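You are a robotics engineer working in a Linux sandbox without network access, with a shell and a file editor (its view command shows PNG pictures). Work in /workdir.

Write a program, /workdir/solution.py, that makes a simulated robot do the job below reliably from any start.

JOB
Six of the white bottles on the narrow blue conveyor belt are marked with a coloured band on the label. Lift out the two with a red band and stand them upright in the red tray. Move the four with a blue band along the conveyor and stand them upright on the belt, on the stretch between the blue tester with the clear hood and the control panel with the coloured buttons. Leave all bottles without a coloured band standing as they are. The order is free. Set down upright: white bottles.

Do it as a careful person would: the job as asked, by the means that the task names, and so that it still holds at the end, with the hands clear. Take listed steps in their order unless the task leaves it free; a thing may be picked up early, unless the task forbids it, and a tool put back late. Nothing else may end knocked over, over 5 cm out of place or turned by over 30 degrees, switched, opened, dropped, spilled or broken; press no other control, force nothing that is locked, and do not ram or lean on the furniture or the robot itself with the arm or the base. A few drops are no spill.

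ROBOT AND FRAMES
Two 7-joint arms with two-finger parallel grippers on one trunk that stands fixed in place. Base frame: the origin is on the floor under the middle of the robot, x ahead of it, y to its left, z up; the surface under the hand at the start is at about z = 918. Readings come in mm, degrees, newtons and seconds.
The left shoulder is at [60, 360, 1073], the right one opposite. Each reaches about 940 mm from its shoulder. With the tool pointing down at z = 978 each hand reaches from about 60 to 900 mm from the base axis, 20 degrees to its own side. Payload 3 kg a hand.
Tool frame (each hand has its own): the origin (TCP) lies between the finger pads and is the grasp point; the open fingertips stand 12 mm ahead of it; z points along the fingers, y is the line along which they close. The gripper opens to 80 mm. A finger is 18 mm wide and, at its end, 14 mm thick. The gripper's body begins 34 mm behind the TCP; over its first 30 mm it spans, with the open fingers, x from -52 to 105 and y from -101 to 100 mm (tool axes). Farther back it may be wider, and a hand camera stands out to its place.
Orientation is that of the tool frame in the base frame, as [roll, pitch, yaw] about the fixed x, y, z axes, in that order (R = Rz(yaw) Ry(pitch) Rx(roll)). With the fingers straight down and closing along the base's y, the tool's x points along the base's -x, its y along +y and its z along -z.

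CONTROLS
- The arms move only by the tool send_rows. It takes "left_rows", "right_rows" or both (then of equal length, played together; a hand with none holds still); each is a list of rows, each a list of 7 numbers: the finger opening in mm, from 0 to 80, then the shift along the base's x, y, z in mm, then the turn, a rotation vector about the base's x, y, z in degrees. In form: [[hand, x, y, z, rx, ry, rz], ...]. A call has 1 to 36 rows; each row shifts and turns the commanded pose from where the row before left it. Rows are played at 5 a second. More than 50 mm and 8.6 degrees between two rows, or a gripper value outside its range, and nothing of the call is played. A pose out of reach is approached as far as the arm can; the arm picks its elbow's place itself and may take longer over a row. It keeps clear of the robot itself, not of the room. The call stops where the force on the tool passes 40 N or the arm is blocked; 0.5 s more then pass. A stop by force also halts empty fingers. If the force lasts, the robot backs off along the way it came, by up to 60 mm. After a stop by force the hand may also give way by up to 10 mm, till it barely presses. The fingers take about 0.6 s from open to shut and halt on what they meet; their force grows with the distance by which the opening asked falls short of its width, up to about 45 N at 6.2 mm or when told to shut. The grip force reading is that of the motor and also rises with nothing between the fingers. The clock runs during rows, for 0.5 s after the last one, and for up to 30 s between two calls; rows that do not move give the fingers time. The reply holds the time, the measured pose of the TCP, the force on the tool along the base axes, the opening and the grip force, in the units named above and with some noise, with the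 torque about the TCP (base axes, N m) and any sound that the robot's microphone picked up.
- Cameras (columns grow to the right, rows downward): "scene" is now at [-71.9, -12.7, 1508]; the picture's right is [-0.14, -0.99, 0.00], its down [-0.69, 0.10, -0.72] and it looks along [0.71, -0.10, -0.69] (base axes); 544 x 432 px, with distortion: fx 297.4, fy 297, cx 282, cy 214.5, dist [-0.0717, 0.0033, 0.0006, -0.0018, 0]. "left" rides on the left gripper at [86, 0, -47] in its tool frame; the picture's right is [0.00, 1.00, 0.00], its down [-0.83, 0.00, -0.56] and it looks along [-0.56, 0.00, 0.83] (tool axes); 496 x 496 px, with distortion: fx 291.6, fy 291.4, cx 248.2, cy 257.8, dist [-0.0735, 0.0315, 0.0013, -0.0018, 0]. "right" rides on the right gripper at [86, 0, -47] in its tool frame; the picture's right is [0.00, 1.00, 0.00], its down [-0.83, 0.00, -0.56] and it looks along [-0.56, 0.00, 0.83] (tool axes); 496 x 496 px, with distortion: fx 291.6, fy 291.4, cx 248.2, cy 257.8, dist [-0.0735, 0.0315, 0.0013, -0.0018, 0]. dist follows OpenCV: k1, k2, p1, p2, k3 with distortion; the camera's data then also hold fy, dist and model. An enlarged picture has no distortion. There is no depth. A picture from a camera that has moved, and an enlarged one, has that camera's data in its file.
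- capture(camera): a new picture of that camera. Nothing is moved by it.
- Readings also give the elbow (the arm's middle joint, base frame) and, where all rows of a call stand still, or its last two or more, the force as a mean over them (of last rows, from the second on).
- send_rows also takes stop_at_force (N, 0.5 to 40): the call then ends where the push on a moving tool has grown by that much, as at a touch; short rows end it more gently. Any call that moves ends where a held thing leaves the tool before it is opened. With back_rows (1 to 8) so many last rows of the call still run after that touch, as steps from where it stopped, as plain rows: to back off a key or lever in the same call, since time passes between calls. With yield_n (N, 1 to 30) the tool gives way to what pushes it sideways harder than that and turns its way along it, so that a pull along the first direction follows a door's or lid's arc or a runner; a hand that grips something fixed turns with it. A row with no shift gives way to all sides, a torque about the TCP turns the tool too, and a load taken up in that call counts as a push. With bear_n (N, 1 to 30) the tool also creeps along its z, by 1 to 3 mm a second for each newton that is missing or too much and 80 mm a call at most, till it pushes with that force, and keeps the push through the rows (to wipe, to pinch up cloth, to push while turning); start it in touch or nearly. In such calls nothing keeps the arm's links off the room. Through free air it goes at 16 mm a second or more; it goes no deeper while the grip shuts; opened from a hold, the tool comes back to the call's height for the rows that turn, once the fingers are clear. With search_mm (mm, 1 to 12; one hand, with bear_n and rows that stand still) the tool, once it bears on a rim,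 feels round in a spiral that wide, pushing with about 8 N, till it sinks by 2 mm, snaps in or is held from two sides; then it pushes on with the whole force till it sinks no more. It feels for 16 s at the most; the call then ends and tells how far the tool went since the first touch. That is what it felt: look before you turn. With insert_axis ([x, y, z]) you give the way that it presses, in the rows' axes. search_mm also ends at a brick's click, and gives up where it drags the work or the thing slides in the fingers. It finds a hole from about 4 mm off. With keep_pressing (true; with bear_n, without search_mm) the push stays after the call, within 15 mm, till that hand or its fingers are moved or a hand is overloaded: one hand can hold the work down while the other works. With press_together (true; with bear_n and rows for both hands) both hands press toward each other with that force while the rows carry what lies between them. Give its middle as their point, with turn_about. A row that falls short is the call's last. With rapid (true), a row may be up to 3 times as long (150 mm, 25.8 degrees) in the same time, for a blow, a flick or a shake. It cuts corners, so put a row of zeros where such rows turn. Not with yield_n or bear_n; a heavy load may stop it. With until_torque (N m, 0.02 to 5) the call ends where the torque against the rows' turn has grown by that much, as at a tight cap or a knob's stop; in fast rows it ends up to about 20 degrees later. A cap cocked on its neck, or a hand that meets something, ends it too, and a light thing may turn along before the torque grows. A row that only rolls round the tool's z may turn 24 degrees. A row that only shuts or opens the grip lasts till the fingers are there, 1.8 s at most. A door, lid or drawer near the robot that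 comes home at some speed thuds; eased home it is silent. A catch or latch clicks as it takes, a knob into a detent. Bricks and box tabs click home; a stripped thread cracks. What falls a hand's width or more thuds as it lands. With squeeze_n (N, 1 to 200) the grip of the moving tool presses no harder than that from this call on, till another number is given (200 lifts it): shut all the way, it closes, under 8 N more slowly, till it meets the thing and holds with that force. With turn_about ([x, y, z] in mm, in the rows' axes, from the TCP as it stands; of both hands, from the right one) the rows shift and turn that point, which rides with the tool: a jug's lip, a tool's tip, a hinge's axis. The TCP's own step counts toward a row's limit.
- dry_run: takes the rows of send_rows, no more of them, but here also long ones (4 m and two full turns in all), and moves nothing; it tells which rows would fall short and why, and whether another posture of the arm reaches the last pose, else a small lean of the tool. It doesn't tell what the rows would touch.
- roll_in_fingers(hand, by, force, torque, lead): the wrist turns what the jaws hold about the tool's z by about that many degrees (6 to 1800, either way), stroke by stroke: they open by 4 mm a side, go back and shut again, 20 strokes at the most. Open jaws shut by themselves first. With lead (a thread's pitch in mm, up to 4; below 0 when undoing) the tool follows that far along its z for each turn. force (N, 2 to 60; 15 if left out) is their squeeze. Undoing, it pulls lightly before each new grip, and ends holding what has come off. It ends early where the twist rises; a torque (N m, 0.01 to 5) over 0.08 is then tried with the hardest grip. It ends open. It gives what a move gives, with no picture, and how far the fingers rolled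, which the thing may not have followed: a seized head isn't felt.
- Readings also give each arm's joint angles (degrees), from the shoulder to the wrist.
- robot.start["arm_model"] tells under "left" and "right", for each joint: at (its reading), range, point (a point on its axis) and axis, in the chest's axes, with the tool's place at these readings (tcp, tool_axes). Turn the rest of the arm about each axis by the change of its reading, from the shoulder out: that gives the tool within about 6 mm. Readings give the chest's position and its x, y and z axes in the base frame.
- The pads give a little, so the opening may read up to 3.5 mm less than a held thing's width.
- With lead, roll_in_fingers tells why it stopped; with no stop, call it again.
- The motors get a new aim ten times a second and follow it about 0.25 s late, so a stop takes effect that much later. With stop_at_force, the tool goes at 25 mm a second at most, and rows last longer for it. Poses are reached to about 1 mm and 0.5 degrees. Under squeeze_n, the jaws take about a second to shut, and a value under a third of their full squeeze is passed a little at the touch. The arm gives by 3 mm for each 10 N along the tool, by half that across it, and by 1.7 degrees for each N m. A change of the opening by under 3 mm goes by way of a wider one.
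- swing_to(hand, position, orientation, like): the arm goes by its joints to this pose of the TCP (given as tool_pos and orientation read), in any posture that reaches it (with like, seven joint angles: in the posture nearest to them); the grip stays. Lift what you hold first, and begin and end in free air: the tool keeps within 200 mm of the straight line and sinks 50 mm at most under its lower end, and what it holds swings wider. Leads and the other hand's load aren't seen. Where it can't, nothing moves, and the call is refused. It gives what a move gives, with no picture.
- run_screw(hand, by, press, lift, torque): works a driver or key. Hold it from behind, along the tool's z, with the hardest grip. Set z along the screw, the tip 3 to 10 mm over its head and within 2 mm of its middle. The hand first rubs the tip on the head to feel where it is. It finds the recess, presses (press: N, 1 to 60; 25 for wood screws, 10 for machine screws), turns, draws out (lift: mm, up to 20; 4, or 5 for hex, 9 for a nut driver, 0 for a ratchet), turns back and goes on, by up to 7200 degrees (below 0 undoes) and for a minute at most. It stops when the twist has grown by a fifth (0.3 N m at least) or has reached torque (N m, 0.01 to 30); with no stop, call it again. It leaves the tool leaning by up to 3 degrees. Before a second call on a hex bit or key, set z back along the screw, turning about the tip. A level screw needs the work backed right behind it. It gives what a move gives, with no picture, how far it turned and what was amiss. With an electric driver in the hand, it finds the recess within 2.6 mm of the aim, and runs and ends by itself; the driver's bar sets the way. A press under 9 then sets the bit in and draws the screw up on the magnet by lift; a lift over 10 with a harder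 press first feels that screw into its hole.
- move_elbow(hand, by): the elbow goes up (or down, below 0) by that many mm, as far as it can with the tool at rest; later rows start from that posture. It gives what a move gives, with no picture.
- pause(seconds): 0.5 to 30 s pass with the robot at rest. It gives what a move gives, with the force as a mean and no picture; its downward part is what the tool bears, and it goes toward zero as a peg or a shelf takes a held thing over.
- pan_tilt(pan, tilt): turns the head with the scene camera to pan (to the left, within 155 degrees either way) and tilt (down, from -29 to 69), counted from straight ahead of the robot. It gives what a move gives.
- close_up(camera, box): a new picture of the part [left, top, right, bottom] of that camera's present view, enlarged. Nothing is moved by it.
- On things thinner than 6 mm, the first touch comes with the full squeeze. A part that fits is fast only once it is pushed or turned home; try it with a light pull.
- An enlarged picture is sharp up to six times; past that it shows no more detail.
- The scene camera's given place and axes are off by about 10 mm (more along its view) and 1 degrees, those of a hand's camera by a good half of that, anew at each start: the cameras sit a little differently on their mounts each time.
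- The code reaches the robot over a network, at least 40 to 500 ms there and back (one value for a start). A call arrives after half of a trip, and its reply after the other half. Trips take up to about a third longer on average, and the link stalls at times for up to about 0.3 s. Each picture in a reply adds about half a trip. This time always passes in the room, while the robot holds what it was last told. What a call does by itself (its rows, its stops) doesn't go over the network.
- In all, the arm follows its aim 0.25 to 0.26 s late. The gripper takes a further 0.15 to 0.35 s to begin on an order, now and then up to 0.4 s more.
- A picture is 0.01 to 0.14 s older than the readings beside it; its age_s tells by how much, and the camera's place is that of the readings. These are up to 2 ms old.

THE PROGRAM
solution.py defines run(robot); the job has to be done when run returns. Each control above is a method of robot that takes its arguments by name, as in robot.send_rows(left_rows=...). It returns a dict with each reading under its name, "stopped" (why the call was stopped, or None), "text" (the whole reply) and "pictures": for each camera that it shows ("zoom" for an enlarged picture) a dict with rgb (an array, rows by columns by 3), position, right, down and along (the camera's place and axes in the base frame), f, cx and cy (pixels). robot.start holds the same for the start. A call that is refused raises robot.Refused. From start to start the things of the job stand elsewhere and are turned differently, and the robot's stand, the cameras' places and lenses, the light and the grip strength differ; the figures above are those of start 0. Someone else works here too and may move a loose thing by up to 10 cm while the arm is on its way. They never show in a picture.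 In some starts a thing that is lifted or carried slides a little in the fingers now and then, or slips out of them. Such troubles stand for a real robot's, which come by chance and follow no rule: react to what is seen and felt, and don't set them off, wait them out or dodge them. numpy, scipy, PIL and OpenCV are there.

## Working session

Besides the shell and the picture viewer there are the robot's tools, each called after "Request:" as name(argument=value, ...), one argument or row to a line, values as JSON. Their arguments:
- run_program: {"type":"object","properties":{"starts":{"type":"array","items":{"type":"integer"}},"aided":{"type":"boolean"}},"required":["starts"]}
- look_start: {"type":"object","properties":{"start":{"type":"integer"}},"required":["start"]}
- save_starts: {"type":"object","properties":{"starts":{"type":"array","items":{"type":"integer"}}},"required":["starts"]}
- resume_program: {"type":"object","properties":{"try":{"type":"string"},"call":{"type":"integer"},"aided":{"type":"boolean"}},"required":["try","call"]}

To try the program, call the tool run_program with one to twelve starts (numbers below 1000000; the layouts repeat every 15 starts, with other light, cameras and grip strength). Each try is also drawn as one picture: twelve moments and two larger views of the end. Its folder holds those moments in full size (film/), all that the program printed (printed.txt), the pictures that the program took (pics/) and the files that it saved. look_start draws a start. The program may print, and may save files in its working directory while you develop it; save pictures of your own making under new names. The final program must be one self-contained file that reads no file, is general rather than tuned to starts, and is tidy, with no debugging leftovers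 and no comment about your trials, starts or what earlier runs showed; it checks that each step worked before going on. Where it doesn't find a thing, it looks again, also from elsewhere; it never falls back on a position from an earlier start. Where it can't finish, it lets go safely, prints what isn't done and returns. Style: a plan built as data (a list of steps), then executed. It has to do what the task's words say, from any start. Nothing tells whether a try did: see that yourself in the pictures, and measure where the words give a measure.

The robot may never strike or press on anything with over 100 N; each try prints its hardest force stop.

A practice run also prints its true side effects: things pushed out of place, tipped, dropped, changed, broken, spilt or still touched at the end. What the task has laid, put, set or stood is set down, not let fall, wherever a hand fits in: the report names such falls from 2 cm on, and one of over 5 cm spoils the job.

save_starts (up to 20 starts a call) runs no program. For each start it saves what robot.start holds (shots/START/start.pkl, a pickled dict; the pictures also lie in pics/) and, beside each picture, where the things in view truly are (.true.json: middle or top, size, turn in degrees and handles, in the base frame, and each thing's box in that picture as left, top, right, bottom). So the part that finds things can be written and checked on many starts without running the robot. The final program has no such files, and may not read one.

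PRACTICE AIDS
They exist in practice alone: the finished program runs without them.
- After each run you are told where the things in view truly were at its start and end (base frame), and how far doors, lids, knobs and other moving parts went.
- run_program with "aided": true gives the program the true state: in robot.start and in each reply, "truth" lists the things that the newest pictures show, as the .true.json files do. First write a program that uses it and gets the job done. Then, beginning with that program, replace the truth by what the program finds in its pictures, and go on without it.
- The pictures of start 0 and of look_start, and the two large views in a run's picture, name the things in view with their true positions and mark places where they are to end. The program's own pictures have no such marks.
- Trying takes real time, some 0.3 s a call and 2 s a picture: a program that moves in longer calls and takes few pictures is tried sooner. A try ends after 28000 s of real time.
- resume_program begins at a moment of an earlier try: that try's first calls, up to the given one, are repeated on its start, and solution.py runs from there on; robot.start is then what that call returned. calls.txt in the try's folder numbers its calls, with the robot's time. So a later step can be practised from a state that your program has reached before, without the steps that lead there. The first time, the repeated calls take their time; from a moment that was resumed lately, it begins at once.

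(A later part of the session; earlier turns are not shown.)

View /workdir/dev/a.png

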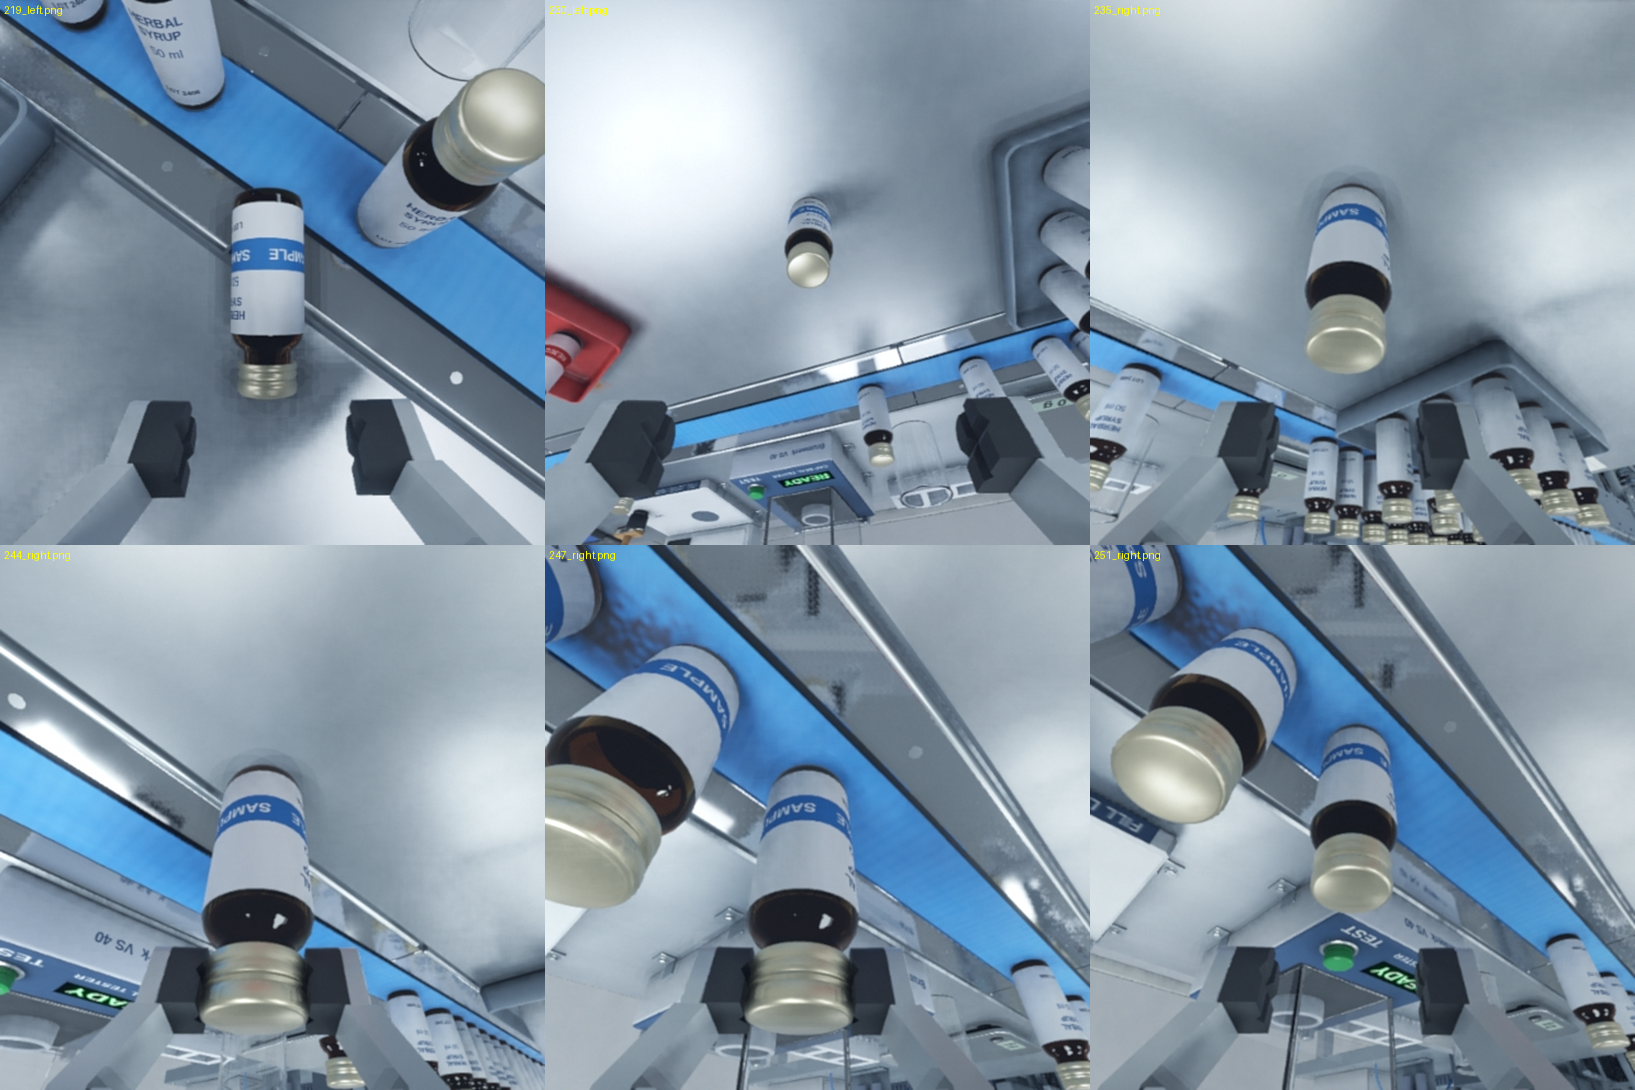

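```bash
cd /workdir && wc -l src/*.py && cat src/p1_head.py src/p2_view.py
```

```text
   65 src/p1_head.py
  328 src/p2_view.py
  293 src/p3_world.py
  251 src/p4_paths.py
  104 src/p5_arm.py
  416 src/p6_job.py
 1457 total
"""Sort the banded bottles: red ones into the red tray, blue ones onto the belt's free stretch.

The cameras build a map of bottles, belt, tester, panel and tray. From the map a plan (a list of
steps) is made and executed. Every step is checked; when one fails, the robot looks again and
plans anew. Lengths are in mm, angles in degrees, places in the base frame.
"""
from collections import Counter, namedtuple
from dataclasses import dataclass, field
from functools import lru_cache

import cv2
import numpy as np
from scipy import ndimage, sparse
from scipy.optimize import least_squares
from scipy.sparse.csgraph import dijkstra
from scipy.spatial.transform import Rotation

WANTED = {"red": 2, "blue": 4}

# Heights of the surfaces, and the bottle's measures above its foot.
BENCH_Z, BELT_Z, TRAY_Z = 918.0, 920.0, 921.0
BODY_R, CAP_R = 17.5, 14.0
BAND_H, SHOULDER_H, CAP_H, TOP_H = 31.0, 76.0, 88.5, 96.0
TRAY_HALF, TRAY_RIM_Z = np.array([100.0, 70.0]), 953.0
BELT_HALF = 29.0

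# The part of the room that is mapped: lower corner and size.
AREA_MIN, AREA_SIZE = np.array([80.0, -760.0]), (1100, 1520)

UP = np.array([0.0, 0.0, 1.0])


class Trouble(Exception):
    """A step did not work out; the robot has to look again."""


def unit(angle):
    return np.stack([np.cos(np.radians(angle)), np.sin(np.radians(angle))], -1)


def normed(vectors):
    return vectors / (np.linalg.norm(vectors, axis=-1, keepdims=True) + 1e-9)


def heading(vector):
    return np.degrees(np.arctan2(vector[..., 1], vector[..., 0]))


def at_height(xy, z):
    xy = np.asarray(xy, float)
    return np.concatenate([xy[..., :2], np.broadcast_to(np.asarray(z, float)[..., None], xy.shape[:-1] + (1,))], -1)


def distance(a, b):
    return np.linalg.norm(np.asarray(a)[..., :2] - np.asarray(b)[..., :2], axis=-1)


def grid(*axes):
    return np.stack(np.meshgrid(*axes, indexing="ij"), -1)


def area_grid(step):
    return AREA_MIN + grid(np.arange(0, AREA_SIZE[0], step), np.arange(0, AREA_SIZE[1], step))


# ---------------------------------------------------------------- pictures

class View:
    """One picture with its camera. `mount` is the camera's shared, still changing correction."""

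    def __init__(self, picture, mount, hidden_by=()):
        self.mount = mount
        self.given_position = np.array(picture["position"], float)
        self.given_axes = Rotation.from_matrix([picture[k] for k in ("right", "down", "along")]).as_matrix()
        self.focal = np.array([picture["f"], picture.get("fy", picture["f"])])
        self.centre = np.array([picture["cx"], picture["cy"]])
        self.lens = np.array(picture.get("dist", np.zeros(5)), float)
        self.size = np.array(picture["rgb"].shape[1::-1])
        self.hidden_by = hidden_by
        level, red, green = balance(picture["rgb"])
        self.bright = level / max(np.percentile(level, 60), 40)
        self.gold = goldness(level, red, green) * ramp(self.bright, 0.3, 0.5)
        self.red = np.minimum(red, red - green)
        self.blue = np.minimum(-red, -green)
        self.green = np.minimum(green, green - red)
        self.caps = []

    @property
    def position(self):
        return self.given_position + self.mount[3:] @ self.given_axes

    @property
    def axes(self):
        return Rotation.from_rotvec(self.mount[:3], degrees=True).as_matrix() @ self.given_axes

    def project(self, points):
        local = (np.asarray(points, float) - self.position) @ self.axes.T
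        depth = np.maximum(local[..., 2], 1.0)
        x, y = np.clip(local[..., 0] / depth, -1.4, 1.4), np.clip(local[..., 1] / depth, -1.4, 1.4)
        k1, k2, p1, p2, k3 = self.lens
        r2 = x * x + y * y
        radial = 1 + r2 * (k1 + r2 * (k2 + r2 * k3))
        bent = [x * radial + 2 * p1 * x * y + p2 * (r2 + 2 * x * x),
                y * radial + 2 * p2 * x * y + p1 * (r2 + 2 * y * y)]
        return np.stack(bent, -1) * self.focal + self.centre

    def locate(self, pixel, z):
        """The point at height z that a pixel shows."""
        flat = cv2.undistortPoints(((pixel - self.centre) / self.focal).reshape(1, 1, 2), np.eye(3), self.lens)
        ray = np.append(flat.ravel(), 1.0) @ self.axes
        return self.position + ray * (z - self.position[2]) / ray[2]

    def scale(self, point):
        """Pixels for each mm at a point."""
        return self.focal[0] / max((point - self.position) @ self.axes[2], 1.0)

    def steepness(self, point):
        """The sine of the angle by which the camera looks down on a point."""
        return normed(self.position - point)[2]

    def open_mask(self):
        """Where the picture shows the room, not the robot's own fingers or their load."""
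        mask = np.ones(self.size[::-1], np.float32)
        for corners in self.hidden_by:
            cv2.fillConvexPoly(mask, cv2.convexHull(self.project(corners).astype(np.int32)), 0)
        return mask

    def read(self, image, points):
        return pixels(image, self.project(points))

    def shows(self, points):
        return self.read(self.open_mask(), points) > 0.99


def pixels(image, where):
    return ndimage.map_coordinates(image, [where[..., 1], where[..., 0]], order=1, cval=0.0)


def balance(rgb):
    """Brightness, and the log ratios of red and of green to blue, each against grey of that brightness."""
    smooth = cv2.GaussianBlur(rgb.astype(np.float32), (0, 0), 0.7) + 12
    level = smooth[..., 1]
    ratios = np.log(smooth[..., :2] / smooth[..., 2:])
    some_level, some = level[::3, ::3].ravel(), ratios[::3, ::3].reshape(-1, 2)
    grey = (some_level > 70) & (np.abs(some + [0.12, 0.06]) < [0.3, 0.16]).all(1)
    if grey.sum() > 200:
        shade = np.stack([np.ones_like(some_level), 1 - some_level / 267], -1)[grey]
        weight = np.ones(len(shade))
        for _ in range(6):
            root = np.sqrt(weight)[:, None]
            cast = np.linalg.lstsq(shade * root, some[grey] * root, rcond=None)[0]
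            weight = 1 / (1 + (np.linalg.norm(some[grey] - shade @ cast, axis=1) / 0.04) ** 2)
        ratios = ratios - cast[0] - (1 - np.maximum(level, 110) / 267)[..., None] * cast[1]
    ratios = ratios.astype(np.float32)
    return level - 12, ratios[..., 0], ratios[..., 1]


def goldness(level, red, green):
    """0 to 1. Colour fades toward white, so bright pixels count more and glints within gold are filled."""
    yellow = np.minimum(red, green) - np.maximum(np.abs(red - green) - 0.15, 0)
    gold = ramp(yellow / np.clip((262 - level) / 95, 0.28, 1), 0.03, 0.17)
    return np.where(ndimage.binary_fill_holes(gold > 0.5) & (level > 215), 1, gold).astype(np.float32)


def ramp(values, low, high):
    return np.clip((values - low) / (high - low), 0, 1)


def side_points(view, xy, floor, heights, radius=BODY_R):
    """Points on a standing bottle's side that faces the camera, one row for each height."""
    around = xy + radius * unit(heading(view.position[:2] - xy) + np.linspace(-45, 45, 9))
    return np.array([at_height(around, floor + h) for h in heights])


def cap_outline(view, middle):
    """Evenly spaced pixels on a standing cap's outline, and their outward normals."""
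    ring = at_height(unit(np.arange(0, 360, 10)), 0.0)
    rims = np.vstack([middle + ring * r + UP * h for r, h in ((CAP_R, -7.5), (CAP_R, 5.5), (CAP_R - 1.5, 7.3))])
    hull = cv2.convexHull(view.project(rims).astype(np.float32)).reshape(-1, 2)
    hull = np.vstack([hull, hull[:1]])
    run = np.r_[0, np.cumsum(np.linalg.norm(np.diff(hull, axis=0), axis=1))]
    even = np.linspace(0, run[-1], 40, endpoint=False)
    outline = np.stack([np.interp(even, run, hull[:, k]) for k in (0, 1)], -1)
    normals = normed((np.roll(outline, -1, 0) - np.roll(outline, 1, 0))[:, ::-1] * [1, -1])
    return outline, normals * np.sign(((outline - outline.mean(0)) * normals).sum())


def fit_cap(view, gold, visible, middle):
    """Moves a cap's outline onto the edge of the gold patch. Gives its middle and the share that fits."""
    for span in (8.0, 5.0, 3.0, 3.0):
        outline, normals = cap_outline(view, middle)
        scale = view.scale(middle)
        offsets = np.linspace(-span, span, 41) * scale
        probes = outline[:, None] + normals[:, None] * offsets[:, None]
        profile = pixels(gold, probes)
        fall = -ndimage.gaussian_filter1d(profile, 2, axis=1, order=1, mode="nearest")
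        edge = offsets[fall.argmax(1)]
        strength = ramp(profile[:, :20].max(1) - profile[:, 20:].min(1), 0.2, 0.6)
        strength *= (np.abs(edge) < offsets[-1]) * (pixels(visible, probes[:, 20]) > 0.99)
        weight = strength
        for _ in range(5):
            stiffness = normals.T @ (normals * weight[:, None]) + 0.05 * np.eye(2)
            shift = np.linalg.solve(stiffness, normals.T @ (weight * edge))
            miss = (edge - normals @ shift) / max(scale, 0.8)
            weight = strength / (1 + (miss / (0.25 * span)) ** 2)
        middle = view.locate(view.project(middle) + shift, middle[2])
    return middle, float(np.mean(strength * (np.abs(miss) < 1.5)))


Cap = namedtuple("Cap", "pixel fit")


def gold_spots(view, z):
    """Places at height z where a gold patch of about a cap's size shows, steeply and large enough."""
    places = at_height(area_grid(2.5), z)
    plan = view.read(view.gold * view.open_mask(), places).astype(np.float32)
    blob = cv2.GaussianBlur(plan, (0, 0), 3.0) - cv2.GaussianBlur(plan, (0, 0), 8.0)
    spots = places[(blob == ndimage.maximum_filter(blob, 7)) & (blob > 0.12)]
    return [spot for spot in spots if view.scale(spot) > 0.55 and view.steepness(spot) > 0.38]


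def find_caps(view):
    """Finds the gold caps of standing bottles and keeps them in view.caps."""
    gold, visible = view.gold, view.open_mask()
    found = []
    for middle in gold_spots(view, BELT_Z + CAP_H):
        middle, fit = fit_cap(view, gold, visible, middle)
        outline, _ = cap_outline(view, middle)
        inside = view.project(middle) + (outline - view.project(middle)) * np.array([0.35, 0.7])[:, None, None]
        if fit > 0.5 and pixels(gold, inside).mean() > 0.55 and has_shoulder(view, middle):
            found.append((fit, middle))
    kept = []
    for fit, middle in sorted(found, key=lambda cap: -cap[0]):
        if all(distance(middle, other) > 25 for _, other in kept):
            kept.append((fit, middle))
    view.caps = [Cap(view.project(middle), fit) for fit, middle in kept]


def has_shoulder(view, middle):
    """Whether dark glass shows under a cap, as far as the view can tell."""
    if distance(view.position, middle) < 0.25 * (view.position - middle)[2]:
        return True
    glass = side_points(view, middle[:2], middle[2] - CAP_H, (69, 71), BODY_R - 1)
    seen = view.shows(glass)
    return seen.sum() < 4 or np.percentile(view.read(view.bright, glass)[seen], 25) < 0.5


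class Likeness:
    """Tells how well a view agrees with a whole bottle in any pose, part by part."""
    PARTS = (("paper", BODY_R, (11, 16, 21.5, 40.5, 47, 58, 64.5)), ("band", BODY_R, (25.5, 29, 33, 36.5)),
             ("glass", 16.0, (69.5, 72)), ("cap", CAP_R, (82.5, 86.5, 90.5, 94.5)))

    def __init__(self, view, band):
        self.view = view
        coloured = ramp(getattr(view, band), 0.08, 0.3) * ramp(view.bright, 0.1, 0.25)
        dark = 1 - ramp(view.bright, 0.25, 0.5)
        colours = {"paper": (1 - dark) * (1 - coloured) * (1 - view.gold), "band": coloured, "glass": dark, "cap": view.gold}
        visible = view.open_mask() > 0
        self.colours = {part: cv2.GaussianBlur(np.where(visible, image, 0.5).astype(np.float32), (0, 0), 1.0)
                        for part, image in colours.items()}

    def __call__(self, feet, axes):
        side = normed(np.cross(axes, self.view.position - feet))
        across = np.r_[np.linspace(-0.9, 0.9, 7), -1.15, 1.15][:, None]         # the last two lie outside the outline
        around = side[:, None] * across + np.cross(side, axes)[:, None] * np.sqrt(np.maximum(1 - across ** 2, 0))
        shares = []
        for part, radius, heights in self.PARTS:
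            middles = feet[:, None] + axes[:, None] * np.array(heights)[:, None]
            seen = self.view.read(self.colours[part], middles[:, :, None] + radius * around[:, None]).mean(1)
            shares.append(seen[:, :7].mean(1) - (0.3 * seen[:, 7:].mean(1) if part in ("glass", "cap") else 0))
        return np.stack(shares, -1)


def fit_bottle(judges, foot, axis, shifts, tilts):
    """Shifts a bottle along `shifts` and tilts it about its cap toward `tilts` till it matches the views best."""
    moves = np.array([[*shift, 0, 0, 0] for shift in shifts] + [[0, 0, 0, *tilt] for tilt in tilts], float)
    steps = grid(*[[0, -1, 1]] * len(moves)).reshape(-1, len(moves)) @ moves
    cap = foot + CAP_H * axis
    for size in (4.0, 2.0, 1.0, 0.5):
        for _ in range(6):
            caps, axes = cap + size * steps[:, :3], normed(axis + size * steps[:, 3:] / 55)
            best = sum(judge(caps - CAP_H * axes, axes).mean(1) for judge in judges).argmax()
            cap, axis = caps[best], axes[best]
            if best == 0:
                break
    foot = cap - CAP_H * axis
    return foot, axis, np.array([judge(foot[None], axis[None])[0] for judge in judges])


def find_lying(views, band, known, floor):
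    """Foot and axis of a lying bottle with this band, or None. `known` are caps that are accounted for."""
    judges = [Likeness(view, band) for view in views]
    axes = at_height(unit(np.arange(0, 360, 10)), 0.0)
    guesses = []
    for view in views:
        for spot in gold_spots(view, BELT_Z + BODY_R):
            if all(np.linalg.norm(view.project(spot) - view.project(cap)) > 12 * view.scale(cap) for cap in known):
                spot = view.locate(view.project(spot), floor(spot) + BODY_R)
                scores = sum(judge(spot - CAP_H * axes, axes).mean(1) for judge in judges)
                guesses.append((scores.max(), spot, axes[scores.argmax()]))
    found = []
    for _, spot, axis in sorted(guesses, key=lambda guess: -guess[0])[:4]:
        flat = np.eye(3)[:2]
        foot, axis, shares = fit_bottle(judges, spot - CAP_H * axis, axis, flat, [np.cross(UP, axis)])
        if len(views) > 1:
            propped = fit_bottle(judges, foot, axis, np.eye(3), [np.cross(UP, axis), UP])
            if propped[2].mean() > shares.mean() + 0.04 and propped[0][2] + max(propped[1][2], 0) * CAP_H > foot[2] + 6:
                foot, axis, shares = propped
        clear = np.sort(shares.min(1))[-2:].min()
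        if clear > (0.4 if len(views) > 1 else 0.3) and shares.mean() > 0.6 and abs(axis[2]) < 0.7:
            found.append((shares.mean(), foot, axis))
    return max(found, key=lambda fit: fit[0])[1:] if found else None


def find_pads(views, expected):
    """Pixels of the two finger pads: the dark patches that stay put while the room moves behind them."""
    lightest = np.max([view.bright for view in views], axis=0)
    dark = ndimage.binary_opening(lightest < 0.52, iterations=4)
    labels, count = ndimage.label(dark)
    patches = [np.argwhere(labels == k)[:, ::-1] for k in range(1, count + 1)]
    middles = [patch.mean(0) for patch in patches if 1500 < len(patch) < 6000]
    found = [[m for m in middles if np.linalg.norm(m - pixel) < 70] for pixel in views[0].project(expected)]
    return np.array([near[0] for near in found]) if all(len(near) == 1 for near in found) else None


def adjust(mount, misses):
    """Sets a camera's mount so that misses() becomes small. Gives the typical miss that is left."""
    def all_misses(correction):
        mount[:] = correction
        return np.r_[correction / [1.0, 1.0, 1.0, 12, 12, 20], misses()]

    best = least_squares(all_misses, mount.copy(), loss="soft_l1", f_scale=0.7, x_scale=[1, 1, 1, 5, 5, 5]).x
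    return np.median(np.abs(all_misses(best)[6:]))


def calibrate_hand(views, pads):
    """Corrects a hand camera, so that it sees its own pads in place and its views agree on the caps."""
    pad_pixels = find_pads(views, pads)

    def pad_misses():
        return np.zeros(0) if pad_pixels is None else (views[0].project(pads) - pad_pixels).ravel() / 4

    def cap_misses():
        misses = []
        for track in tracks:
            places = np.array([view.locate(pixel, BELT_Z + CAP_H)[:2] for view, pixel, _ in track])
            trust = np.array([[min(view.scale(place), 1.4) ** 1.5] for view, _, place in track])
            misses.append(((places - (places * trust ** 2).sum(0) / (trust ** 2).sum()) * trust).ravel())
        return np.concatenate(misses)

    if pad_pixels is not None:
        adjust(views[0].mount, pad_misses)
    for gate in (18.0, 6.0):
        sightings = [(view, cap.pixel, view.locate(cap.pixel, BELT_Z + CAP_H))
                     for view in views for cap in view.caps if cap.fit > 0.7]
        tracks = []
        for sighting in sorted(sightings, key=lambda s: -s[0].scale(s[2])):
            near = [track for track in tracks if distance(track[0][2], sighting[2]) < gate]
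            if near:
                near[0].append(sighting)
            else:
                tracks.append([sighting])
        tracks = [track for track in tracks if len(track) > 1]
        if sum(len(track) - 1 for track in tracks) < 5:
            return False
        left_over = adjust(views[0].mount, lambda: np.r_[pad_misses(), cap_misses()])
    return left_over < 0.6


def calibrate_scene(views, known):
    """Corrects the scene camera, so that it sees the known caps in their places."""
    sightings = [(view, cap.pixel) for view in views for cap in view.caps]
    if len(sightings) < 5 or len(known) < 5:
        return False

    def offsets():
        return known[None, :, :2] - np.array([view.locate(pixel, BELT_Z + CAP_H)[:2] for view, pixel in sightings])[:, None]

    shifts = offsets().reshape(-1, 2)
    shifts = shifts[np.linalg.norm(shifts, axis=1) < 90]
    if not len(shifts):
        return False
    shift = max(shifts, key=lambda s: np.exp(-(distance(shifts, s) / 9) ** 2).sum() - np.linalg.norm(s) / 40)
    for gate in (14.0, 8.0):
        gaps = distance(offsets(), shift)
        pairs = [(view, pixel, known[row.argmin()]) for (view, pixel), row in zip(sightings, gaps) if row.min() < gate]
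        if len(pairs) < 5:
            return False
        left_over = adjust(views[0].mount, lambda: np.concatenate([v.project(cap) - pixel for v, pixel, cap in pairs]))
        shift = np.zeros(2)
    return left_over < 1.5
```

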